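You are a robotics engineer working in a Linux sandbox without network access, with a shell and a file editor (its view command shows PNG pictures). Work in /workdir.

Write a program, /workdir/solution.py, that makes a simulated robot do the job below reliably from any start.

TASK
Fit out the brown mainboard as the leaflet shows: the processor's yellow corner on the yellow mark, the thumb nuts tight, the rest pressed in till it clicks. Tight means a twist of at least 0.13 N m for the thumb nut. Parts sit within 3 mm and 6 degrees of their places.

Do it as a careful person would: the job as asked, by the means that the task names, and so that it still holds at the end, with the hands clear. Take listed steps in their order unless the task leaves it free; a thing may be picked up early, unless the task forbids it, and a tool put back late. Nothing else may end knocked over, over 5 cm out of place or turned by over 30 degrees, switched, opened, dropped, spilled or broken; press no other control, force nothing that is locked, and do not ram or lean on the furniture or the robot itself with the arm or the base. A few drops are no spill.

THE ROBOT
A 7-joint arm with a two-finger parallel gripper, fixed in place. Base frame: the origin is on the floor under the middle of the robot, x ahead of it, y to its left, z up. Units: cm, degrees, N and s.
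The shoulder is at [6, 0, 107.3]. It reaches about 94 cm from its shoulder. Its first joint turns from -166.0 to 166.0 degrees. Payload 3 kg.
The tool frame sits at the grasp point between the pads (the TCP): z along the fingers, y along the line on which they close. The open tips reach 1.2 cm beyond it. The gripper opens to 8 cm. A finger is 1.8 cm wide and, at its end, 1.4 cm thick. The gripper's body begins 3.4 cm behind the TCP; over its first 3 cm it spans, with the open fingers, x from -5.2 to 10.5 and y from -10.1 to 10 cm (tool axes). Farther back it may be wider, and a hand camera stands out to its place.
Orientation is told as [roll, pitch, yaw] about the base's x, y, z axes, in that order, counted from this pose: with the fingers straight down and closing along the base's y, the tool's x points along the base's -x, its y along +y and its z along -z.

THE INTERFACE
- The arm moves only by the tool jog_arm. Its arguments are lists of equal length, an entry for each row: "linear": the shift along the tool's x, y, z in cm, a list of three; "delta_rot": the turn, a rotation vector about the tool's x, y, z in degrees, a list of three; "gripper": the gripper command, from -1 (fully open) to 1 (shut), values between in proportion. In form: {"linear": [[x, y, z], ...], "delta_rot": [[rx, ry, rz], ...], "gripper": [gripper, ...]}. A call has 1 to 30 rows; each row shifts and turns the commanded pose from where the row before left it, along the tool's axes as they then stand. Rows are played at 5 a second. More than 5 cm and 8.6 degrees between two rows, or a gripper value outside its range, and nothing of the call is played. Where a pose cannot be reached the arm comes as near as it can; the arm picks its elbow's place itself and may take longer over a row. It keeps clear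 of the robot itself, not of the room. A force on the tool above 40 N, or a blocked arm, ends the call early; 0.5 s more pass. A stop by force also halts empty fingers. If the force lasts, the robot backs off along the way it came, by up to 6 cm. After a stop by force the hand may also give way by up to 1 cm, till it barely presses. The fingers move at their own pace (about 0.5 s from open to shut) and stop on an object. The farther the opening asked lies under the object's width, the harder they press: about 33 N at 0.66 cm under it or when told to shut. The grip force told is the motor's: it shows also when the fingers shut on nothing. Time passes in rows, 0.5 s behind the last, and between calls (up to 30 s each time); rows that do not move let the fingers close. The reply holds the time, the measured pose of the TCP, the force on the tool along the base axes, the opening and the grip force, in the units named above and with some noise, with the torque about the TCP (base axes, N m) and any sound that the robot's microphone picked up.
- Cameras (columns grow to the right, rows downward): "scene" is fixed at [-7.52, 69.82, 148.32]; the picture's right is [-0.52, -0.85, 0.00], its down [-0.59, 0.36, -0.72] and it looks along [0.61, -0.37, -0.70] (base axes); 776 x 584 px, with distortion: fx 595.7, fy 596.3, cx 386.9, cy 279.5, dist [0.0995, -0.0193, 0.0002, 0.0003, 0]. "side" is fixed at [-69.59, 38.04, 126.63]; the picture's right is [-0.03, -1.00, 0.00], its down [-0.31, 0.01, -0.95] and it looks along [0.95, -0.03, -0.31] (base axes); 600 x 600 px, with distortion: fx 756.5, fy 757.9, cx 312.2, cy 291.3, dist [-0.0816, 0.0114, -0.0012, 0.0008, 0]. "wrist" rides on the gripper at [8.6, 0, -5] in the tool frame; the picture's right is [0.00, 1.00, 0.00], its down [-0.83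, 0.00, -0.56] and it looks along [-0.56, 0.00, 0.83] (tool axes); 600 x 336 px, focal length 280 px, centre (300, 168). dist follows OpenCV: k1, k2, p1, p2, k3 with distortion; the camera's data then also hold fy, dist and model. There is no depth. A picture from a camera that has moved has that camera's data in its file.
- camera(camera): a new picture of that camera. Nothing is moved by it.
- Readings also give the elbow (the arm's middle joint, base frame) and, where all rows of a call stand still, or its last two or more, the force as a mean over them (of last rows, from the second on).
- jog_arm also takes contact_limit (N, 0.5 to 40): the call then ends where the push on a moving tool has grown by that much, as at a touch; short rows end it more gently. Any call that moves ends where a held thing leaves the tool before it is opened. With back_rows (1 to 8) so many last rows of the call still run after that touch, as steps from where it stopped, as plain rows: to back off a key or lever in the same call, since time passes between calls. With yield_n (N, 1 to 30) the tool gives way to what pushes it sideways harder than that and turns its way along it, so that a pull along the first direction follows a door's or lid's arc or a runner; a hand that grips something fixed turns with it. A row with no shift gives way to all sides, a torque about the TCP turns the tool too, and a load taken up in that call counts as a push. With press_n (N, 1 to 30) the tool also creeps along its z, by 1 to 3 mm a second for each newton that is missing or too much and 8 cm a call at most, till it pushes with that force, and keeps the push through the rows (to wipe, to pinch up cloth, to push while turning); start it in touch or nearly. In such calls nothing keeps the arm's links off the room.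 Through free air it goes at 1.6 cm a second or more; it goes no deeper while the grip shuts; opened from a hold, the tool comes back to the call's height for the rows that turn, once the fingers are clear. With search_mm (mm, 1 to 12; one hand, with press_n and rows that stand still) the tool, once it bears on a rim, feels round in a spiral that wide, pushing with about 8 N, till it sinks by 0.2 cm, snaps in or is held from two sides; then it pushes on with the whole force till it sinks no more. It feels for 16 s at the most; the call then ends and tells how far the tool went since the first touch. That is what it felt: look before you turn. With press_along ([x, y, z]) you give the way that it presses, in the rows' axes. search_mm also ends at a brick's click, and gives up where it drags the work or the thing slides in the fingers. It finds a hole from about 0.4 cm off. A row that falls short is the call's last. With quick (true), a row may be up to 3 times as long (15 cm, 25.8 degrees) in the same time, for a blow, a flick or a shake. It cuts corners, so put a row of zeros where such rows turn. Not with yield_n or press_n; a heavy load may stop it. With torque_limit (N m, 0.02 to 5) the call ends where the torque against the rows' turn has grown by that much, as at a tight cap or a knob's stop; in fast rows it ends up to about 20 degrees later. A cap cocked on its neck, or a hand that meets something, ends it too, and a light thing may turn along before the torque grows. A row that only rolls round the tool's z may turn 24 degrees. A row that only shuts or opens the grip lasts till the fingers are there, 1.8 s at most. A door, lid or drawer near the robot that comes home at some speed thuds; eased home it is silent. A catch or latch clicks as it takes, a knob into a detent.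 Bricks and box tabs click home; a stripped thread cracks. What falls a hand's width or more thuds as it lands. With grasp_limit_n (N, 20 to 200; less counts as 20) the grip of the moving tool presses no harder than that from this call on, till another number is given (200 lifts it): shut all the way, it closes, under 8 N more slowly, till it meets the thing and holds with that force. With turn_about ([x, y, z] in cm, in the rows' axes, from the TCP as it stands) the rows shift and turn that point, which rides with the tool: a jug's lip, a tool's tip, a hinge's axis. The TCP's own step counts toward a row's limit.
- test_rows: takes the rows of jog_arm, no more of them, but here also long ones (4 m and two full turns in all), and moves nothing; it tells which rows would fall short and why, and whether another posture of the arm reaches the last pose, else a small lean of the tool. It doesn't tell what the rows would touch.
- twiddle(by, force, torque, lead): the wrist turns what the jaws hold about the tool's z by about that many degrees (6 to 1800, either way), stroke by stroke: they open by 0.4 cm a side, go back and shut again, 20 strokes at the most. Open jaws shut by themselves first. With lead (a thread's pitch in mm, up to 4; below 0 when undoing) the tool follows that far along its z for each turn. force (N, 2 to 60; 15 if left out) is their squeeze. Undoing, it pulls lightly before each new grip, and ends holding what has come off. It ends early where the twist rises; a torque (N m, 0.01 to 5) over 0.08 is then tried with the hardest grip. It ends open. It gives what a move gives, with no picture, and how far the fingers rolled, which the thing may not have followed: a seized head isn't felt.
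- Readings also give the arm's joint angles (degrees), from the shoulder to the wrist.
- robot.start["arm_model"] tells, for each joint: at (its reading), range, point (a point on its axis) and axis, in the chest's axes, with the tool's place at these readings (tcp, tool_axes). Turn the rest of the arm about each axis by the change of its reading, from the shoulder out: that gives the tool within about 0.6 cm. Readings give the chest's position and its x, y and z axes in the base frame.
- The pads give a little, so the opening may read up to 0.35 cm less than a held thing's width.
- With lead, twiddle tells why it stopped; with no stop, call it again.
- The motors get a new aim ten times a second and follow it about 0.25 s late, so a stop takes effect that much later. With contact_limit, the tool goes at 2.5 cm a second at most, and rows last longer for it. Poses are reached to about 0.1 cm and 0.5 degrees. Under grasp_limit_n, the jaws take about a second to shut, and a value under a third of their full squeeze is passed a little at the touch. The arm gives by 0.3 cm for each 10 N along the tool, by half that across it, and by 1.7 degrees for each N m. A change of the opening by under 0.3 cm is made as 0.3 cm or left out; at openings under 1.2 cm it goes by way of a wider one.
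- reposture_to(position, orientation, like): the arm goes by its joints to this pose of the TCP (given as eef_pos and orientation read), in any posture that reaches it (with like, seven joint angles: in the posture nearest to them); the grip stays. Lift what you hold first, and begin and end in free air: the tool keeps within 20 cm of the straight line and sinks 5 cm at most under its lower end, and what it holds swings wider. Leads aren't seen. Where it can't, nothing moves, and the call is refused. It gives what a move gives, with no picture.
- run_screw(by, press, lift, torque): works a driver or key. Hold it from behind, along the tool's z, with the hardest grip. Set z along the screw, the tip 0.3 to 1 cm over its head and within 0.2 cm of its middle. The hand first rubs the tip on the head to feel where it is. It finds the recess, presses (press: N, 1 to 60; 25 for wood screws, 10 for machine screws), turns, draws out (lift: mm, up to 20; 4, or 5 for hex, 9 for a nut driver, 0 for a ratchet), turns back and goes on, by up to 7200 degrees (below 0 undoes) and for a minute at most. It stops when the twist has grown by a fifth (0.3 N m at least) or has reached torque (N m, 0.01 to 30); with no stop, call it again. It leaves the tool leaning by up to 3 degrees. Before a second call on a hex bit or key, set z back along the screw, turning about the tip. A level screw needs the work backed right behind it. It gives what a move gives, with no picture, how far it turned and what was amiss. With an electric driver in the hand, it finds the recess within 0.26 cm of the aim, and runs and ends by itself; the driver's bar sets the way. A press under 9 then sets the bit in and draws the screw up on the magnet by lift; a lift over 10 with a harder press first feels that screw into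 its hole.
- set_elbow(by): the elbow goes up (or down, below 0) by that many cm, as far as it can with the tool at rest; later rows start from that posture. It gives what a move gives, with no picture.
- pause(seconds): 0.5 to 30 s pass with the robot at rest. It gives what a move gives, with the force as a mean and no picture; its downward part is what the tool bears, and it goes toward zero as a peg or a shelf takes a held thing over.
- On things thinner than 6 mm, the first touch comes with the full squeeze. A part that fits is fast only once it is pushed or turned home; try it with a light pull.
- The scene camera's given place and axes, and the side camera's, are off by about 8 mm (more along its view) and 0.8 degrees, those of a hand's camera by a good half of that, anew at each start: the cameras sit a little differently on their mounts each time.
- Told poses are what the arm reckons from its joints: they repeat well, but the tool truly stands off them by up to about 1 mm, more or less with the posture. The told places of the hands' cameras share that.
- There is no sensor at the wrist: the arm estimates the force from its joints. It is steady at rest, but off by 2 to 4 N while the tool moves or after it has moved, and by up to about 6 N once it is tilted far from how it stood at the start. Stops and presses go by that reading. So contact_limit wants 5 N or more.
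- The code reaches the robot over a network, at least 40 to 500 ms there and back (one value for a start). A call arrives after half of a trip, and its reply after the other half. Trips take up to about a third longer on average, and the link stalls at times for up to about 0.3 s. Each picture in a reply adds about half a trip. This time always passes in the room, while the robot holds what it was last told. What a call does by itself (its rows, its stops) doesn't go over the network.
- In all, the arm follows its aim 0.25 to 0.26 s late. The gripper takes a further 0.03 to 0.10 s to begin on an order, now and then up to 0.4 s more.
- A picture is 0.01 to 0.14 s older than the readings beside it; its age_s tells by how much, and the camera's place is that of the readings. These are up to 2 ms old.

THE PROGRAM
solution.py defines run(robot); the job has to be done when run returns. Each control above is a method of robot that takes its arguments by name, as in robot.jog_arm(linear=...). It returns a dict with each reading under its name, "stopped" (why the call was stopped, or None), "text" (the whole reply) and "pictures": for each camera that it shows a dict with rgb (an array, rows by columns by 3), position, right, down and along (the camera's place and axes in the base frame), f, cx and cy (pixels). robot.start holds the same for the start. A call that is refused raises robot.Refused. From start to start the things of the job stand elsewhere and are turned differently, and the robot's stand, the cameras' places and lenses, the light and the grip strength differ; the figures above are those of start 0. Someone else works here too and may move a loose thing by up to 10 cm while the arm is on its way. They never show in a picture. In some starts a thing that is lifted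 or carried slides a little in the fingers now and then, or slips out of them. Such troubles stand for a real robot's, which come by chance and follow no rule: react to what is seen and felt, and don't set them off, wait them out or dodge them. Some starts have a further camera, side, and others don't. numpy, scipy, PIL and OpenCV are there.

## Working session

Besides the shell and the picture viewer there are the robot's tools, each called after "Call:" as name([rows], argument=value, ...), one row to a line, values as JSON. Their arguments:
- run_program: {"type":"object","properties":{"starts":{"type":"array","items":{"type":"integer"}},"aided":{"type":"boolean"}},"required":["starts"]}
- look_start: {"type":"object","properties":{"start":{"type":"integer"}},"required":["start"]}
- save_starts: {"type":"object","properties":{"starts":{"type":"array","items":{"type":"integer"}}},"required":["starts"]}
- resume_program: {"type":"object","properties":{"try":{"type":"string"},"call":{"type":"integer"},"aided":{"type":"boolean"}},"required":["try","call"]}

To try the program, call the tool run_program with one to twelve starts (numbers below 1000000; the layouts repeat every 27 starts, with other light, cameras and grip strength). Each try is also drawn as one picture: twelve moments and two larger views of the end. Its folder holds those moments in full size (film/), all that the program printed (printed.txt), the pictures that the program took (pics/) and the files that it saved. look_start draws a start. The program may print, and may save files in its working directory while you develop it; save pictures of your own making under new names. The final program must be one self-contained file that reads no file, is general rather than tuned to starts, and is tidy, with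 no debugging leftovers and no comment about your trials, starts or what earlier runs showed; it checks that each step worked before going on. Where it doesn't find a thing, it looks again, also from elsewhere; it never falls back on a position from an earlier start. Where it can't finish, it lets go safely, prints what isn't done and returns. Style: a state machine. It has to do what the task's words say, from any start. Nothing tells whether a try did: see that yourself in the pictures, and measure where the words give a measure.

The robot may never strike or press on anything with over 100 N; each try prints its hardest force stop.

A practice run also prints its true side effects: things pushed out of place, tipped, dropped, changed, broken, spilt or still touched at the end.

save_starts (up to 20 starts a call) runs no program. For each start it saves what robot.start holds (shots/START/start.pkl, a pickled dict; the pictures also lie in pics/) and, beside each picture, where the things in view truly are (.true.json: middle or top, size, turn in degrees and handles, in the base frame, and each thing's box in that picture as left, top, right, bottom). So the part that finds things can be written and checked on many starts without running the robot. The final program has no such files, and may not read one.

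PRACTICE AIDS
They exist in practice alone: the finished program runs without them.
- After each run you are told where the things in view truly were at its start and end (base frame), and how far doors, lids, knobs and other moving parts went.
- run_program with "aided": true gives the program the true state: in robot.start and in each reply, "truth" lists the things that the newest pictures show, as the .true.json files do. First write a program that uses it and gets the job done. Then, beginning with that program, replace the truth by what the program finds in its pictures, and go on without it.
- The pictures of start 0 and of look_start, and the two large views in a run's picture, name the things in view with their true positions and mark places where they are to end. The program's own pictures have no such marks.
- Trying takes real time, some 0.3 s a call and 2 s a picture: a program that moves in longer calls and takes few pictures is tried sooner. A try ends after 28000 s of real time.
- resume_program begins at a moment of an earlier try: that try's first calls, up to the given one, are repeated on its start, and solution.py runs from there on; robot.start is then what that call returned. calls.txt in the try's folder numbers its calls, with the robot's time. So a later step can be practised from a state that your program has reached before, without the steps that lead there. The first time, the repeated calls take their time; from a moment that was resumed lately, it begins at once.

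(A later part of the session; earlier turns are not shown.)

```bash
cd /workdir && wc -l src/*.py && cat build.sh && cat src/d_things.py
```

```text
   138 src/a_geom.py
   208 src/b_arm.py
   303 src/c_vision.py
   250 src/d_things.py
   366 src/e_plan.py
   275 src/f_find.py
   667 src/g_job.py
    69 src/z_dev.py
  2276 total
#!/bin/sh
cd /workdir; if [ "$1" = final ]; then cat src/[a-y]_*.py > solution.py; else cat src/[a-z]_*.py > solution.py; fi; python -m py_compile solution.py && wc -l solution.py


# ---------------------------------------------------------------------------------------------
# The board, what stands around it, and the parts
# ---------------------------------------------------------------------------------------------

MAT, TABLE = -1.6, -3.0                 # heights of the mat and of the table under it
MAT_SPAN = (-41.0, 41.0, -15.5, 16.5)
CORNERS = list(itertools.product((-1, 1), repeat=2))
STUDS = [(5 + 3.9 * a, 2.2 + 3.9 * b) for a, b in CORNERS]


def about(axis, angle):
    return pose(axes=turn(axis * angle))


def slot(x, y, yaw, length, width, wall, end, colour="white"):
    """A slot on the board: its walls, its two ends and its dark groove."""
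    a, b = length / 2, width / 2
    solids = [block(0.25 - a, a - 0.25, -b, b, 0, wall, colour), block(-a, 0.25 - a, -b, b, 0, end, colour),
              block(a - 0.25, a, -b, b, 0, end, colour)]
    return [s.at(pose([x, y, 0], turn(Z * yaw))) for s in solids]


BOARD_SOLIDS = [
    block(-12.2, 12.2, -11.3, 11.3, -0.16, 0, "brown"), block(-13.1, 13.1, -12.3, 12.3, MAT, -0.71, "slate"),
    block(2.71, 7.29, -0.48, 4.88, 0, 0.24, "slate"), block(3.33, 6.67, 0.18, 4.22, 0.24, 0.26, "gold"),
    prism([(1.88, -1.25), (2.88, -1.25), (1.88, -0.25)], 0, 0.01, "gold"),
    *slot(4.2, -5.8, 0, 14.2, 0.78, 0.53, 0.85), *slot(4.2, -8.3, 0, 14.2, 0.78, 0.53, 0.85),
    *slot(-5.5, 4.8, 90, 8.9, 0.8, 0.87, 0.87), *slot(-10.8, 7.7, 90, 3.1, 0.8, 0.87, 0.87),
    *slot(-4.4, -7.8, 0, 2.9, 0.98, 0.75, 0.87, "black"), block(2.4, 7.6, -10.85, -9.95, 0, 1.14, "black"),
    *(rod(11.71 * a, 10.81 * b, 0.31, 0, 0.15, "metal") for a, b in CORNERS),
    *(rod(x, y, 0.45, 0, 1.0, "black") for x, y in STUDS), *(rod(x, y, 0.25, 1.0, 2.03, "metal") for x, y in STUDS),
    block(-0.4, 1.2, 9.3, 11.3, 0, 1.43, "metal"), block(1.8, 3.8, 9.3, 11.3, 0, 2.73, "metal"),
    block(4.5, 6.7, 9.3, 11.3, 0, 1.92, "metal"), block(7.6, 9.2, 9.3, 11.3, 0, 2.93, "metal"),
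    block(1.9, 8.5, 7.9, 8.6, 0, 1.0, "slate", "vague"),
]


def bounds_of(solids):
    """The boxes around solids."""
    corners = [np.r_[solid.lower, solid.upper] for solid in solids]
    return Boxes.of([np.c_[c.min(0), c.max(0)].ravel() for c in corners])


def guides(x, y, half_x, half_y, length, height):
    """The corner pieces that guide a part to its place."""
    return [(x + a * (half_x - length), x + a * (half_x + 0.25), y + b * (half_y - length), y + b * (half_y + 0.25),
             0, height) for a, b in CORNERS]


NOTHING = Boxes.of([])
GROUND = Boxes.of([(-90, 90, -17.5, 70, -8, TABLE), (*MAT_SPAN, TABLE, MAT)])
SHEET = Boxes.of([(*MAT_SPAN, MAT - 0.4, MAT - 0.1)])    # the mat as it hides what lies beside it
HOLDERS = Boxes.of([
    (-20.25, -18.75, -2.0, 7.0, MAT, -0.6), (-20.9, -20.25, -1.0, 6.3, MAT, -0.2),              # graphics card
    (-26.25, -24.75, 0.95, 4.15, MAT, -0.6), (-26.95, -26.05, 4.9, 5.7, MAT, -0.5),             # network card
    (-24.45, -21.55, -10.5, -9.5, MAT, -0.65), (16.7, 19.3, -11.1, -7.9, MAT, -0.8),           # cell, processor
    *((21.8, 36.2, y - 0.35, y + 0.35, MAT, -0.9) for y in (9.3, 13.3)),                        # memory
    *((x - 0.6, x + 0.6, y - 0.75, y + 0.75, MAT, 0.55) for x in (23.15, 34.85) for y in (9.3, 13.3)),
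    *((x - 0.25, x + 0.25, -9.75, -9.25, MAT, -0.5) for x in (25, 29, 33, 37)),                 # pegs for the nuts
])
SCENERY = (Boxes.of([(44.0, 74, -15, 4.2, TABLE, -1.4), (17, 27, 21, 34, TABLE, 1.2)])              # tray, mouse
           + Boxes.of([(-27.5, 15.8, 0, 8, 0, 34)]).at(pose([0, 18.2, TABLE], turn(X * -27))))          # leaflet
FURNITURE = HOLDERS + SCENERY + Boxes.of([(-60, 60, 40, 70, TABLE, 40)])    # with all at the back of the table
FIXED = GROUND + FURNITURE
BOARD = Shape(BOARD_SOLIDS, spacing=0.3)
BOARD_BOXES = bounds_of([solid for solid in BOARD_SOLIDS if not 0 < solid.upper[0, 2] < 0.3]) + Boxes.of([
    *guides(-8.8, -7.2, 1.9, 1.9, 0.8, 0.3), *guides(11.0, 2.2, 0.7, 2.3, 0.4, 0.3),
    *guides(-2.4, 3.0, 1.1, 4.0, 0.5, 0.35), *guides(5.0, 2.2, 1.9, 2.25, 0.75, 0.55)])


def ground_height(points):
    """The height of the board, the mat or the table at places."""
    x, y = points[..., 0], points[..., 1]
    on_mat = (MAT_SPAN[0] < x) & (x < MAT_SPAN[1]) & (MAT_SPAN[2] < y) & (y < MAT_SPAN[3])
    return np.where((np.abs(x) < 12.2) & (np.abs(y) < 11.3), 0.0, np.where(on_mat, MAT, TABLE))


@dataclass
class Hold:
    """A piece of a part that the pads can take between them."""
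    axis: int                           # the one across it
    span: tuple
    cost: float = 0.0
    share: float = 0.17                 # of a full bearing, the least that the pads must have
    radius: float = np.inf              # of a round face


@dataclass(eq=False)
class Kind:
    """A kind of part. Its frame is in its middle, and turned like the board's when it is fitted."""
    name: str
    solids: list
    keys: tuple                         # the colours that it is picked out by
    holds: list
    seats: list                         # where its middle belongs
    entry: float                        # how far above its seat it first meets its guides
    holders: list = field(default_factory=list)
    rests: tuple = ()                   # the directions of its sides that it stands firmly on
    turns: tuple = (Z, 1)               # an axis, and in how many turns about it the part is the same
    two_faced: bool = False             # it is the same upside down
    push: tuple = (0, 0, 0)             # where it is pressed home
    body: Boxes = None                  # what it fills, if not the boxes around its solids
    props: list = None                  # poses from which it slides upright when it is let go

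    def __post_init__(self):
        self.shape = Shape(self.solids)
        self.body = self.body or bounds_of(self.solids)
        axis, count = self.turns
        self.twins = pose(axes=turn(axis * np.arange(count)[:, None] * 360 / count))
        if self.two_faced:
            self.twins = np.concatenate([self.twins, self.twins @ about(X, 180)])
        self.outline = self.shape.corners[ConvexHull(self.shape.corners).vertices]
        self.radius = np.linalg.norm(self.outline, axis=1).max()
        self.alike = pose(axes=[r for r in CUBE if cdist(self.outline @ r, self.outline).min(1).max() < 0.2])
        main = bounds_of([solid for solid in self.solids if solid.colour == self.keys[0]]).poses[0]
        self.flips = main @ about(np.eye(3), 180) @ inverse(main)       # half turns that leave its main piece in place

    def resting(self, place, axes, level):
        """The pose with these axes in which the part's lowest point is on that level."""
        return pose([*place[:2], level - (self.shape.corners @ axes[2]).min()], axes)

    def clearance(self, poses):
        """For each pose, how high the part's lowest point is above the ground."""
        points = self.outline @ np.swapaxes(poses[..., :3, :3], -1, -2) + poses[..., None, :3, 3]
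        return (points[..., 2] - ground_height(points)).min(-1)

    def nearest(self, place, like):
        """Of the poses in which the part looks the same, the one nearest to another."""
        twins = place @ self.twins
        return twins[np.argmax(np.sum(twins[:, :3, :3] * like[:3, :3], (1, 2)))]


PROCESSOR = Kind(
    "processor",
    [block(-1.88, 1.88, -2.26, 2.26, -0.2, -0.1, "green"), block(-1.64, 1.64, -1.95, 1.95, -0.1, 0.2, "metal"),
     prism([(-1.62, -1.95), (-0.34, -1.95), (-1.62, -0.7)], 0.2, 0.21, "gold")],
    ("green", "gold"), [Hold(0, (-1.88, 1.88, -1.2, 1.2, -0.25, -0.03)), Hold(1, (-0.9, 0.9, -2.26, 2.26, -0.25, -0.03), 0.2)],
    [(5.0, 2.2, 0.46)], 0.35, holders=[(18.0, -9.5, -0.6)], rests=(-Z,), push=(0, 0, 0.2))
SQUARE_SINK = Kind(
    "square heat sink", [block(-1.89, 1.89, -1.9, 1.9, -0.71, 0.75, "teal", "finned")],
    ("teal",), [Hold(0, (-1.9, 1.9, -1.9, 1.9, -0.75, 0.75)), Hold(1, (-1.9, 1.9, -1.9, 1.9, -0.75, 0.75), 0.3)],
    [(-8.8, -7.2, 0.75)], 0.35, rests=(-Z, X, Y), turns=(Z, 2), push=(0, 0, 0.75))
NARROW_SINK = Kind(
    "narrow heat sink", [block(-0.69, 0.69, -2.3, 2.3, -0.96, 1.0, "teal", "finned")],
    ("teal",), [Hold(0, (-0.7, 0.7, -2.3, 2.3, -1.0, 1.0)), Hold(1, (-0.7, 0.7, -2.3, 2.3, -1.0, 1.0), 0.5)],
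    [(11.0, 2.2, 1.0)], 0.35, rests=(-Z, X), turns=(Z, 2), push=(0, 0, 1.0))
CELL = Kind(
    "coin cell", [rod(0, 0, 1.0, -0.155, 0.155, "metal").at(about(X, 90))],
    ("metal",), [Hold(1, (-1.0, 1.0, -0.16, 0.16, -1.0, 1.0), radius=0.97)],
    [(-4.4, -7.8, 1.05)], 0.9, holders=[(-23.0, -10.0, -0.6)], turns=(Y, 8), push=(0, 0, 1.0),
    body=Boxes.of([(-1.0, 1.0, -0.16, 0.16, -0.45, 0.45), (-0.45, 0.45, -0.16, 0.16, -1.0, 1.0)]))
DRIVE = Kind(
    "blue drive",
    [block(-1.09, 1.09, -4.0, 4.0, -0.58, -0.42, "black"), block(-1.08, 1.08, -3.97, 3.25, -0.42, 0.56, "blue"),
     block(-1.0, 1.0, 3.3, 4.0, -0.42, -0.41, "gold")],
    ("blue",), [Hold(0, (-1.1, 1.1, -3.9, 3.2, -0.55, 0.56)), Hold(2, (-1.1, 1.1, -3.9, 3.2, -0.58, 0.56), 0.5),
                Hold(1, (-1.1, 1.1, -3.97, 3.25, -0.42, 0.56), 0.3)],
    [(-2.4, 3.0, 0.6)], 0.35, rests=(-Z, X, -X, -Y), push=(0, 0, 0.56))
COOLER = Kind(
    "finned cooler",
    [block(-2.8, 2.8, -2.9, 2.9, -1.1, 1.0, "metal", "finned"), block(-1.9, 1.9, -1.9, 1.9, -1.6, -1.1, "metal", "vague"),
     *(rod(3.9 * a, 3.9 * b, 0.72, -1.22, -1.03, "metal") for a, b in CORNERS),
     *(rod(3.9 * a, 3.9 * b, 0.28, -1.03, -1.02, "slate") for a, b in CORNERS),
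     *(block(3.0, 5.0, -0.5, 0.5, -1.22, -1.04, "metal").at(about(Z, 45 + 90 * k)) for k in range(4)),
     *(rod(2.4 * a, 2.4 * b, 0.14, 1.0, 1.5, "black") for a, b in CORNERS)],
    ("metal",), [Hold(0, (-2.8, 2.8, -2.2, 2.2, -0.9, 1.0)), Hold(1, (-2.2, 2.2, -2.9, 2.9, -0.9, 1.0), 0.3)],
    [(5.0, 2.2, 2.26)], 1.35, rests=(-Z,), turns=(Z, 2), push=(0, 0, 1.0),
    body=Boxes.of([(-2.8, 2.8, -2.9, 2.9, -1.6, 1.0),
                   *((2.6 * a, 4.6 * a, 2.6 * b, 4.6 * b, -1.25, -1.0) for a, b in CORNERS),
                   *((2.25 * a, 2.55 * a, 2.25 * b, 2.55 * b, 1.0, 1.6) for a, b in CORNERS)]))
NUT = Kind(
    "thumb nut", [rod(0, 0, 0.885, 0.62, 1.85, "gold"), rod(0, 0, 0.465, -1.9, 0.62, "gold")],
    ("gold",), [Hold(0, (-0.87, 0.87, -0.3, 0.3, 0.65, 1.85), 0, 0.6), Hold(0, (-0.46, 0.46, -0.3, 0.3, -1.9, 0.5), 2, 0.7)],
    [(x, y, 3.13) for x, y in STUDS], 1.1, rests=(-Z, Y), turns=(Z, 24), push=(0, 0, 1.9),
    body=Boxes.of([(-0.85, 0.85, -0.85, 0.85, 0.6, 1.9), (-0.45, 0.45, -0.45, 0.45, -1.9, 0.6)]))
FAN = Kind(
    "orange fan",
    [prism([(-2.7, -2.9), (2.7, -2.9), (2.9, -2.7), (2.9, 2.7), (2.7, 2.9), (-2.7, 2.9), (-2.9, 2.7), (-2.9, -2.7)],
           -0.7, 0.7, "black"), rod(0, 0, 2.4, -0.71, 0.71, "orange", "vague")],
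    ("orange",), [Hold(0, (-2.9, 2.9, -2.0, 2.0, -0.7, 0.7))],
    [(5.0, 2.2, 3.96)], 0.65, rests=(-Z, X), turns=(Z, 4), two_faced=True, push=(0, 0, 0.7))
MEMORY = Kind(
    "memory stick",
    [block(-6.5, 6.5, -0.29, 0.29, -0.83, 1.8, "red"), block(-6.65, 6.65, -0.07, 0.07, -1.25, -0.83, "black"),
     block(-6.65, 6.65, -0.07, 0.07, -1.8, -1.25, "gold"), block(-0.5, 5.5, -0.3, -0.29, -0.3, 1.3, "white")],
    ("red",), [Hold(1, (-6.5, 6.5, -0.3, 0.3, -0.8, 1.8))],
    [(4.2, -5.8, 1.85), (4.2, -8.3, 1.85)], 0.9, holders=[(29.0, 9.3, 0.2), (29.0, 13.3, 0.2)], push=(0, 0, 1.8))
GRAPHICS = Kind(
    "graphics card",
    [block(0.69, 0.85, -7.35, 7.23, -2.38, 3.0, "navy"), block(-0.79, 0.69, -6.12, 6.0, -2.02, 2.72, "white"),
     block(-0.85, 0.85, 7.23, 7.35, -2.38, 3.4, "metal"), block(0.69, 0.85, -2.55, 5.75, -3.4, -2.38, "gold"),
     rod(-0.37, -0.55, 2.08, -0.85, -0.79, "slate").at(about(Y, 90))],
    ("navy", "gold"),
    [Hold(0, (-0.8, 0.85, -5.9, 5.8, -1.9, 2.7)), Hold(2, (-0.7, 0.6, -5.9, 5.8, -2.02, 2.72), 0.5),
     Hold(2, (0.5, 0.85, -7.3, -2.6, -2.38, 3.0), 1.2), Hold(2, (0.5, 0.85, -2.5, 5.7, -3.4, 3.0), 1.2)],
    [(-6.27, 3.2, 3.45)], 0.9, holders=[(-20.27, 0.9, 1.8)], rests=(Y, X, -X), push=(0.3, 1.6, 3.0))
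NETWORK = Kind(
    "network card",
    [block(0.59, 0.75, -2.97, 2.83, -1.7, 2.42, "green"), block(-0.21, 0.59, -2.06, 0.33, -0.37, 2.01, "black"),
     block(-0.65, 0.59, 0.85, 2.83, -0.58, 1.02, "metal"), block(-0.74, 0.75, 2.83, 2.95, -1.7, 2.82, "metal"),
     block(0.59, 0.75, -0.97, 1.24, -2.78, -1.7, "gold")],
    ("green",),
    [Hold(0, (-0.21, 0.75, -2.06, 0.33, -0.37, 2.01)), Hold(1, (-0.21, 0.59, -2.06, 2.95, -0.37, 2.01), 0.3),
     Hold(1, (0.4, 0.75, -2.97, 2.95, -1.7, 2.42), 1.2),
     Hold(2, (-0.21, 0.59, -2.06, 0.33, -0.37, 2.01), 0.5), Hold(2, (-0.65, 0.59, 0.85, 2.83, -0.58, 1.02), 0.5),
     Hold(2, (0.4, 0.75, -0.9, 1.2, -2.78, 2.42), 1.2)],
    [(-11.47, 7.57, 2.85)], 0.9, holders=[(-26.17, 2.4, 1.2)], rests=(X, Y), push=(0.67, 0.13, 2.42))

# Thin parts that have fallen flat can be taken only by their edges. The cell is then stood in its holder's mouth.
# A stick is laid across the cheeks of a holder, from where it tips into a steep slant.
LYING = {
    CELL: dataclasses.replace(CELL, holds=[Hold(0, (-1.0, 1.0, -0.25, 0.25, -0.15, 0.15), 0, 0.3)], rests=(Y,),
                              props=[pose((18.0, -9.5, -0.48), turn(Z * yaw)) @ pose(Y * out, turn(X * -50)) @ about(Z, flip)
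                                     for yaw, out in ((0, 1.75), (90, 1.45), (180, 1.75), (270, 1.45)) for flip in (0, 180)]),
    MEMORY: dataclasses.replace(MEMORY, holds=[Hold(2, (-6.5, 6.5, -0.3, 0.3, -1.8, 1.8), 0, 0.5)], rests=(Y, -Y),
                                props=[pose((21.92, 9.1, 0.84), turn(Y * 90)) @ about(Z, yaw) for yaw in (90, -90)]),
}

STEPS = [[PROCESSOR], [SQUARE_SINK, NARROW_SINK], [CELL, DRIVE], [COOLER], [NUT], [FAN], [MEMORY],
         [GRAPHICS, NETWORK]]           # the leaflet's order
KINDS = [kind for step in STEPS for kind in step]


@dataclass(eq=False)
class Part:
    kind: Kind
    pose: np.ndarray = None             # None while it isn't known where it is
    flat: bool = True                   # it rests squarely on the ground or in a holder
    views: list = field(default_factory=list)   # those that it was last found in
    examined: bool = False              # they were taken from near by
    seat: tuple = None                  # the seat that it has been put on
    done: bool = False
    moved_aside: bool = False
    setbacks: int = 0
    failed: list = field(default_factory=list)  # poses of the tool that haven't worked with it
    mistaken: np.ndarray = None         # a pose that it seemed to be in and was not

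    @property
    def lying(self):
        return self.kind in LYING and abs(self.pose[2, 1]) > 0.78

    @property
    def boxes(self):
        return NOTHING if self.pose is None else self.kind.body.at(self.pose)


def boxes_of(parts, start=NOTHING):
    return sum((part.boxes for part in parts), start)
```

```bash
cd /workdir && cat src/e_plan.py
```

```text
# ---------------------------------------------------------------------------------------------
# Planning: grasps, stops on the way, paths and viewpoints
# ---------------------------------------------------------------------------------------------

STEEPEST = 62.0                         # how far the fingers may lean from straight down
SKEWS = [[(0, 0)]] + [[(twist, roll), (-twist, -roll)] for twist, roll in     # how askew they may meet a part
                      ((5, 0), (9, 0), (14, 0), (0, 7), (19, 0), (0, 14), (26, 0), (0, 21))]
HOVER = 4.0                             # how far from a grasp, at least, the hand takes its last look
STOP_COST = 5.0                         # of setting a part down in between


def openings(width, skew=(0, 0)):
    """The openings with which a part of that width is met and is let go."""
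    return min(max(width + 1.0 + np.hypot(*skew) / 40, 1.6), FULL_OPENING), min(max(width + 0.6, 1.3), FULL_OPENING)


def askew(tools, twist, roll):
    """The tool twisted about the vertical or rolled about its x, in the pads' middle. Where they can't meet a part
    squarely they meet it so, and square it as they shut."""
    middles = tools @ pose(0.5 * Z)
    return pose(middles[..., :3, 3], turn(Z * twist) @ middles[..., :3, :3] @ turn(X * roll)) @ pose(-0.5 * Z)


@dataclass
class Grasps:
    """All ways to hold a kind of part."""
    tools: np.ndarray                   # the tool's poses in the part's frame
    widths: np.ndarray
    costs: np.ndarray
    contacts: np.ndarray                # the middle of where the pads bear
    groups: np.ndarray                  # the same number for grasps that differ only in place


@functools.lru_cache(maxsize=None)
def grasps_of(kind):
    rows = []
    depths = np.r_[0.3:2.0:0.12, 2.1:4.3:0.3]
    for hold in kind.holds:
        low, high = np.array(hold.span, float).reshape(3, 2).T
        middle, across, plane = (low + high) / 2, np.eye(3)[hold.axis], np.delete(np.eye(3), hold.axis, 0)
        half = plane @ (high - low) / 2
        lines = [(np.arange(n) + 0.5) / n * 2 * h - h for h, n in zip(half, np.clip(half * 24, 9, 60).astype(int))]
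        face = np.array(list(itertools.product(*lines)))
        area = 4 * np.prod(half) / len(face)
        face = face[np.linalg.norm(face, axis=1) < hold.radius] @ plane
        enough = np.prod(np.minimum(2 * half, 1.4))
        for angle in np.arange(0, 360 / (kind.turns[1] if across @ kind.turns[0] else 1), 7.5):
            along = turn(across * angle) @ plane[1]
            side = np.cross(across, along)
            offsets = np.linspace(-1, 1, 13) * (np.abs(face @ side).max() + 0.5)
            beside = np.abs(face @ side - offsets[:, None]) < 0.8
            tips = np.where(beside, face @ along, np.inf).min(1)[:, None] + depths
            bears = (beside[:, None] & (np.abs(face @ along - tips[..., None] + 0.9) < 0.8)).reshape(-1, len(face))
            places = (offsets[:, None, None] * side + (tips[..., None] - TIP) * along).reshape(-1, 3)
            share = np.minimum(bears.sum(1) * area / enough, 1)
            good = share > hold.share
            contacts = bears[good] @ face / bears[good].sum(1, keepdims=True)
            costs = (hold.cost + 2.5 * (1 - share[good]) + 0.8 * np.abs((contacts - places[good]) @ side)
                     + 0.12 * np.linalg.norm((middle + contacts) @ plane.T, axis=1))
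            for flip in (1, -1):
                rows.append((pose(middle + places[good], np.array([flip * side, flip * across, along]).T),
                             np.full(good.sum(), (high - low) @ across), costs, middle + contacts,
                             np.full(good.sum(), len(rows))))
    return Grasps(*(np.concatenate(column) for column in zip(*rows)))


def retreat(tools):
    """The way up and out of a grasp, which lies in the plane of the pads."""
    across = tools[..., :3, 1]
    return unit(Z - across * across[..., 2:])


def least_room(boxes, tools, obstacles, most):
    """For each pose of the tool, the room that boxes carried by it have."""
    return boxes.at(tools).room(obstacles, most).reshape(len(tools), -1).min(1)


def arm_cost(arm, tools, obstacles):
    """How awkward poses are for the arm; infinite where it can't reach them or has no room."""
    joints, reached, points = arm.solve(tools)
    links = np.stack([points[:, 5], (2 * points[:, 5] + points[:, 3]) / 3], 1).reshape(-1, 3)
    room = Boxes(pose(links), np.full((len(links), 3), 6.0)).room(obstacles, 1.0).reshape(-1, 2).min(1)
    spare = np.minimum(joints - arm.kinematics.low, arm.kinematics.high - joints)
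    cost = np.maximum(1 - spare / 20, 0) ** 2 @ [1, 1, 1, 3, 1, 1, 1] + 0.3 * ((joints[:, 6] + 45) / 120) ** 2
    cost += np.clip((22 - joints[:, 5]) / 12, 0, 3)     # a straight wrist may turn over
    return np.where(reached & (room > 0), cost, np.inf)


@dataclass
class Stance:
    """Poses that a part is taken from or may be put in, with what stands in the hand's way there."""
    role: str                           # "start", "seat" or "spot"
    poses: np.ndarray
    extra: np.ndarray                   # a cost for each pose
    obstacles: Boxes
    failed: list                        # poses of the tool that are better avoided
    skew: tuple = (0, 0)

    def lean_cost(self, kind, grasps, chosen):
        """For each grasp and pose: the cost of how the hand leans; infinite with the fingers in the ground."""
        ups, index = np.unique(np.c_[self.poses[:, 2].round(2), ground_height(self.poses[:, :3, 3])],
                               axis=0, return_inverse=True)
        tools = askew(grasps.tools[chosen], 0, self.skew[1])
        side, across, along, height = np.einsum("pj,gjk->kgp", ups[:, :4], tools)
        lean = np.degrees(np.arccos(np.clip(-along, -1, 1)))
        tips = height + TIP * along - 0.9 * np.abs(side) - (grasps.widths[chosen, None] / 2 + 1.4) * np.abs(across)
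        ground = np.minimum(ups[:, 4], ups[:, 3] + (kind.shape.corners @ ups[:, :3].T).min(0))
        cost = np.where((lean < STEEPEST) & (tips > ground + 0.05), (lean / 32) ** 2 + 4 * across ** 2, np.inf)
        if self.role == "seat":
            cost += 0.3 * np.linalg.norm((grasps.contacts[chosen] - kind.push)[:, :2], axis=1)[:, None]
        cost += np.abs(self.skew) @ [0.15, 0.4] * (1 + 1.5 * grasps.costs[chosen, None])
        return cost[:, index.ravel()] + self.extra

    def cost(self, arm, kind, grasps, chosen):
        """The whole cost for each grasp and pose, with the room for the hand and the arm's reach."""
        costs = self.lean_cost(kind, grasps, chosen)
        for width in np.unique(grasps.widths[chosen]):
            g, p = np.nonzero(np.isfinite(costs) & (grasps.widths[chosen] == width)[:, None])
            tools = askew(self.poses[p] @ grasps.tools[chosen[g]], *self.skew)
            fingers = finger_boxes(width, openings(width, self.skew)[self.role != "start"])
            for boxes, least, ample, lifts in ((fingers, 0.05, 0.35, (0, 1.2)), (HAND_BOXES, 0.3, 1.3, (0, 3))):
                if len(g):
                    room = np.min([least_room(boxes, shifted(tools, lift * retreat(tools)), self.obstacles, ample)
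                                   for lift in lifts], 0)
                    costs[g, p] += np.where(room < least, np.inf, 1.5 * (1 - room / ample) ** 2)
                    g, p, tools = (a[room >= least] for a in (g, p, tools))
            if len(g):
                costs[g, p] += arm_cost(arm, tools, self.obstacles)
            for failed in self.failed:
                unlike = np.linalg.norm((tools - failed)[:, :3] * [3, 3, 3, 0.7], axis=(1, 2))
                costs[g, p] += 2.5 * np.exp(-unlike ** 2)
        return costs


@dataclass
class Move:
    """One pick and place."""
    cost: float
    grasp: np.ndarray = None            # the tool in the part's frame
    width: float = 0.0
    start: np.ndarray = None
    end: np.ndarray = None
    role: str = ""
    skew: tuple = (0, 0)

    @property
    def tool(self):
        """Where the tool takes the part."""
        return askew(self.start @ self.grasp, *self.skew)


def costs_of(moves):
    return np.array([move.cost for move in moves])


def link(arm, kind, first, second):
    """The cheapest moves from one stance to another: a list with one for each pose of either."""
    grasps = grasps_of(kind)
    every = np.arange(len(grasps.costs))
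    plain = grasps.costs + sum(s.lean_cost(kind, grasps, every).min(1, initial=np.inf) for s in (first, second))
    order = every[np.isfinite(plain)]
    if first.role == "start":
        tools = askew((first.poses[:, None] @ grasps.tools[order]).reshape(-1, 4, 4), *first.skew)
        order = order[(arm.spare_reach(tools) > 0).reshape(len(first.poses), -1).any(0)]
    order = order[np.lexsort((plain[order], grasps.groups[order]))]
    rank = np.arange(len(order)) - np.searchsorted(grasps.groups[order], grasps.groups[order])
    order = order[np.argsort(plain[order] + 0.2 * np.sqrt(rank))]
    moves = [[Move(np.inf)] * len(s.poses) for s in (first, second)]
    few, many = sorted((first, second), key=lambda s: len(s.poses))
    best, work, size = np.inf, 0, int(np.clip(3000 / max(len(many.poses), 1), 20, 150))
    for chosen in np.split(order, range(size, len(order), size)):
        if not len(chosen) or best < plain[chosen].min() + 0.4 or work > 12000:
            break
        clear = np.zeros(len(chosen), bool)
        for width in np.unique(grasps.widths[chosen]):
            same = grasps.widths[chosen] == width
            hand = finger_boxes(width + 0.1, openings(width)[0]) + HAND_BOXES.grown(0.25)
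            clear[same] = least_room(hand, grasps.tools[chosen[same]], kind.body, 0.1) > 0.01
        chosen = chosen[clear]
        near = few.cost(arm, kind, grasps, chosen)
        work += near.size / 5
        chosen, near = chosen[np.isfinite(near).any(1)], near[np.isfinite(near).any(1)]
        if not len(chosen):
            continue
        far = many.cost(arm, kind, grasps, chosen)
        work += far.size
        tables = (near, far) if few is first else (far, near)
        for side, table in enumerate(tables):
            totals = table + (grasps.costs[chosen] + tables[1 - side].min(1))[:, None]
            for p, g in enumerate(totals.argmin(0)):
                if totals[g, p] < moves[side][p].cost:
                    a, b = (p, tables[1][g].argmin()) if side == 0 else (tables[0][g].argmin(), p)
                    moves[side][p] = Move(totals[g, p], grasps.tools[chosen[g]], grasps.widths[chosen[g]],
                                          first.poses[a], second.poses[b], second.role, first.skew)
                    best = min(best, totals[g, p])
    return moves


@dataclass
class Planner:
    """Plans the moves of one part among the others."""
    arm: Arm
    part: Part
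    others: list
    board: np.ndarray                   # the board's pose
    aside: bool = False                 # the part is only to be put out of the way

    def __post_init__(self):
        self.kind = LYING[self.part.kind] if self.part.lying else self.part.kind
        self.standing = boxes_of(self.others, FURNITURE + BOARD_BOXES.at(self.board))
        self.obstacles = self.standing + GROUND

    def stance_at(self, role, places):
        """The stance of those given places that no loose part lies over."""
        free = []
        for place in places:
            over = [other for other in self.others if other.pose is not None and other.seat is None
                    and (role != "start" or other.pose[2, 3] > place[2, 3])]
            rising = shifted(np.array([place] * 3), np.outer([0.3, 1.5, 3], Z))
            if least_room(self.kind.body, rising, boxes_of(over), 1).min() > -0.08:
                free.append(place)
        poses = (np.reshape(free, (-1, 1, 4, 4)) @ self.kind.twins).reshape(-1, 4, 4)
        turned = 3 - np.sum(poses[:, :3, :3] * self.part.pose[:3, :3], (1, 2))
        return Stance(role, poses, 0.1 * turned * (self.kind is COOLER), self.obstacles, self.part.failed)

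    def spots(self, rest):
        """The stance of free spots on the mat, or on the table beside it, where the part can stand on that side."""
        kind = self.kind
        axes = turn(swing(rest, -Z))
        spots = np.array([(x, y) for x in np.r_[-53:-16:2.0, 17:38:2.0] for y in np.arange(-13, 12, 2.0)])
        poses = np.array([[kind.resting(spot, turn(Z * yaw) @ axes, level) for yaw in range(0, 360, 30)]
                          for spot, level in zip(spots, ground_height(spots))])
        corners = np.einsum("syij,cj->syci", poses[..., :2, :3], kind.body.corners()) + poses[..., None, :2, 3]
        level = np.all((ground_height(corners) == ground_height(spots)[:, None, None]) & (corners[..., 1] > MAT_SPAN[2]), 2)
        room = least_room(kind.body, poses.reshape(-1, 4, 4), self.standing, 4).reshape(level.shape)
        away = np.linalg.norm(spots - self.part.pose[:2, 3], axis=1)
        cost = (0.15 * np.abs(away - 14) if self.aside else 0.03 * away) + 0.8 * (ground_height(spots) < MAT)
        cost = np.where(level & (room > 1.0), cost[:, None] + 0.25 * (4 - room), np.inf)
        score, kept = np.minimum(cost, 5).mean(1) - 0.6 * (spots[:, 1] < -12), []
        while len(kept) < 8 and score.min() < 4.3:
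            kept.append(np.argmin(score))
            score[np.linalg.norm(spots - spots[kept[-1]], axis=1) < 6] = np.inf
        good = np.isfinite(cost[kept])
        poses = poses[kept][good]
        height = poses[:, 2, 3] - ground_height(poses[:, :3, 3])
        return Stance("spot", poses, cost[kept][good] + 2 * height * self.aside, self.obstacles, self.part.failed)

    def put_down(self, grasp, width):
        """The best pose to put the part down in, held as it is: where it came from, or a free spot."""
        held = Grasps(grasp[None], np.array([width]), np.zeros(1), np.zeros((1, 3)), np.zeros(1))
        back = Stance("spot", self.part.pose[None], np.array([0.0 if self.part.flat else 6.0]), self.obstacles, [])
        stances = [back] + [stance for stance in map(self.spots, self.kind.rests) if len(stance.poses)]
        costs = np.concatenate([stance.cost(self.arm, self.kind, held, np.arange(1))[0] for stance in stances])
        return np.concatenate([stance.poses for stance in stances])[costs.argmin()]

    def next_move(self, seats):
        """The part's next move towards one of the seats, by way of up to two stops. Its cost is that of the whole way."""
        arm, kind = self.arm, self.kind
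        start = self.stance_at("start", [self.part.pose])
        last = dataclasses.replace(self, others=[]) if self.aside else self
        goal = (last.stance_at("prop", kind.props) if kind.props else
                last.stance_at("seat", [self.board @ pose(seat) for seat in seats]))

        @functools.cache
        def stops():
            """The stances for stops, each with the cost of the way on from its poses."""
            found = [self.spots(rest) for rest in kind.rests]
            return [(stop, costs_of(link(arm, kind, stop, goal)[0])) for stop in found if len(stop.poses)]

        @functools.cache
        def longer_way(k):
            """The cost of the way on from the poses of a stop, by one more stop."""
            first = stops()[k][0]
            ways = [costs_of(link(arm, kind, first, second)[0]) + STOP_COST + onward.min()
                    for second, onward in stops() if second is not first and np.isfinite(onward).any()]
            return np.min(ways + [stops()[k][1]], 0)

        best = Move(np.inf)
        for skews in SKEWS if len(start.poses) and len(goal.poses) else ():
            for start.skew in skews:
                if not self.aside:
                    best = min(link(arm, kind, start, goal)[0] + [best], key=lambda move: move.cost)
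                for k, (stop, onward) in enumerate(stops() if best.cost > STOP_COST + 4.5 else ()):
                    moves = link(arm, kind, start, stop)[1]
                    costs = costs_of(moves) + STOP_COST
                    if np.isfinite(costs).any() and not np.isfinite(costs + onward).any():
                        onward = longer_way(k)
                    costs += 0.3 * np.minimum(onward, 50) if self.aside else onward
                    if costs.min() < best.cost:
                        best = dataclasses.replace(moves[costs.argmin()], cost=costs.min())
            if best.cost < (6.0 if best.role == "seat" else np.inf):
                break
        return best


def way_out(arm, tool, part, obstacles):
    """The shift that takes the open hand clear of a part: back along the fingers if there is room, else up."""
    lengths = np.arange(0.5, 12.1, 0.5)
    hand = HAND_BOXES + finger_boxes(arm.opening)
    around = obstacles + part
    enough = min(least_room(hand, tool[None], around, 1)[0], 0.25) - 0.1
    for way in (-tool[:3, 2], unit(retreat(tool) - tool[:3, 2]), retreat(tool)):
        tools = shifted(np.array([tool] * len(lengths)), np.outer(lengths, way))
        clear = (least_room(finger_boxes(0, arm.opening), tools, part, 1) > 0.9) & (lengths >= HOVER)
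        count = np.argmax(clear) + 1 if clear.any() else len(lengths)
        if least_room(hand, tools[:count], around, 1).min() > enough and arm.solve(tools[count - 1])[1][0]:
            break
    return way * lengths[count - 1]


def route(arm, end, obstacles, load=None):
    """Poses that take the hand, and the boxes that it carries, over the obstacles to a pose; or None."""
    start = arm.tool
    boxes = HAND_BOXES + finger_boxes(min(arm.width, arm.opening) if load is None else arm.width, arm.opening)
    boxes = boxes if load is None else boxes + load
    needed = np.clip(least_room(boxes, np.array([start, end]), obstacles, 1).min() - 0.1, 0.3, 0.9)
    lowest = min(start[2, 3], end[2, 3])
    for detour in (0.0, 12.0, 24.0):
        for height in lowest + np.array([0, 1.5, 3, 5, 7.5, 10, 14, 19]):
            points = [shifted(t, Z * max(height - t[2, 3], 0)) for t in (start, end)]
            if detour:
                middle = arm.line(*points, 1.0, 2.0)
                middle = middle[len(middle) // 2]
                inward = (arm.shoulder - middle[:3, 3]) * [1, 1, 0]
                points.insert(1, shifted(middle, unit(inward) * detour * np.sign(np.linalg.norm(inward) - 50)))
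            over = np.array([p for a, b in zip(points, points[1:]) for p in arm.line(a, b, 1.5, 4.0)])
            from_ends = np.min([np.linalg.norm(over[:, :2, 3] - t[:2, 3], axis=1) for t in (start, end)], 0)
            wanted = np.minimum((needed if height == lowest else 1.0) + 0.15 * from_ends, 1.8)
            if np.any(least_room(boxes, over, obstacles, 2) < wanted):
                continue
            points = [start] + points + [end]
            path = [p for a, b in zip(points, points[1:]) if max(gap(a, b)) > 1e-6 for p in arm.line(a, b) + [b]]
            if not path or np.isfinite(arm_cost(arm, np.array(path[len(path) // 6:]), obstacles)).all():
                return path + [end]
    return None


def upright_over(arm, point, opening, obstacles):
    """The pose of the tool, fingers down and the TCP at a point, that has the most room; None if none has any."""
    tools = pose(point, np.array([tool_axes(yaw) for yaw in range(0, 360, 15)]))
    room = least_room(HAND_BOXES + finger_boxes(opening), tools, obstacles, 1)
    costs = np.where(room > 0.05, arm_cost(arm, tools, obstacles) - room, np.inf)
    return tools[costs.argmin()] if np.isfinite(costs.min()) else None


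def viewpoint(arm, target, distance, obstacles, yaw=None, tilt=0.0, others=()):
    """A pose of the tool, as near as may be to the wished one, from which the camera sees the target
    from another side than the other views do. None if there is none."""
    present = split_axes(arm.tool[:3, :3])[1] - 90
    wishes = np.array(list(itertools.product(np.arange(-180, 180, 22.5), (0, 12, 24, -12, -24, -36), (0, 2.5, 5, 9))))
    cost = np.abs(wishes) @ [1 / (150 if yaw is None else 45), 1 / 15, 1 / 3]
    wishes += [present if yaw is None else yaw, tilt, distance]
    axes = np.array([tool_axes(*wish[:2]) for wish in wishes]) @ CAMERA_MOUNT[:3, :3]
    eyes = target - axes[:, :, 2] * wishes[:, 2:]
    tools = pose(eyes, axes) @ inverse(CAMERA_MOUNT)
    for view in others:
        cost += np.maximum(55 - angle_between(eyes - target, view.eye - target), 0) / 12
    cost += 4 * (obstacles.cast(target + 0.8 * Z, eyes - target) < 1)
    for chosen in np.array_split(np.argsort(cost), 8):
        room = least_room(HAND_BOXES + finger_boxes(arm.opening), tools[chosen], obstacles, 1.5)
        total = cost[chosen] + np.where(room > 1.4, arm_cost(arm, tools[chosen], obstacles), np.inf)
        if np.isfinite(total).any():
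            return tools[chosen[total.argmin()]]
    return None
```

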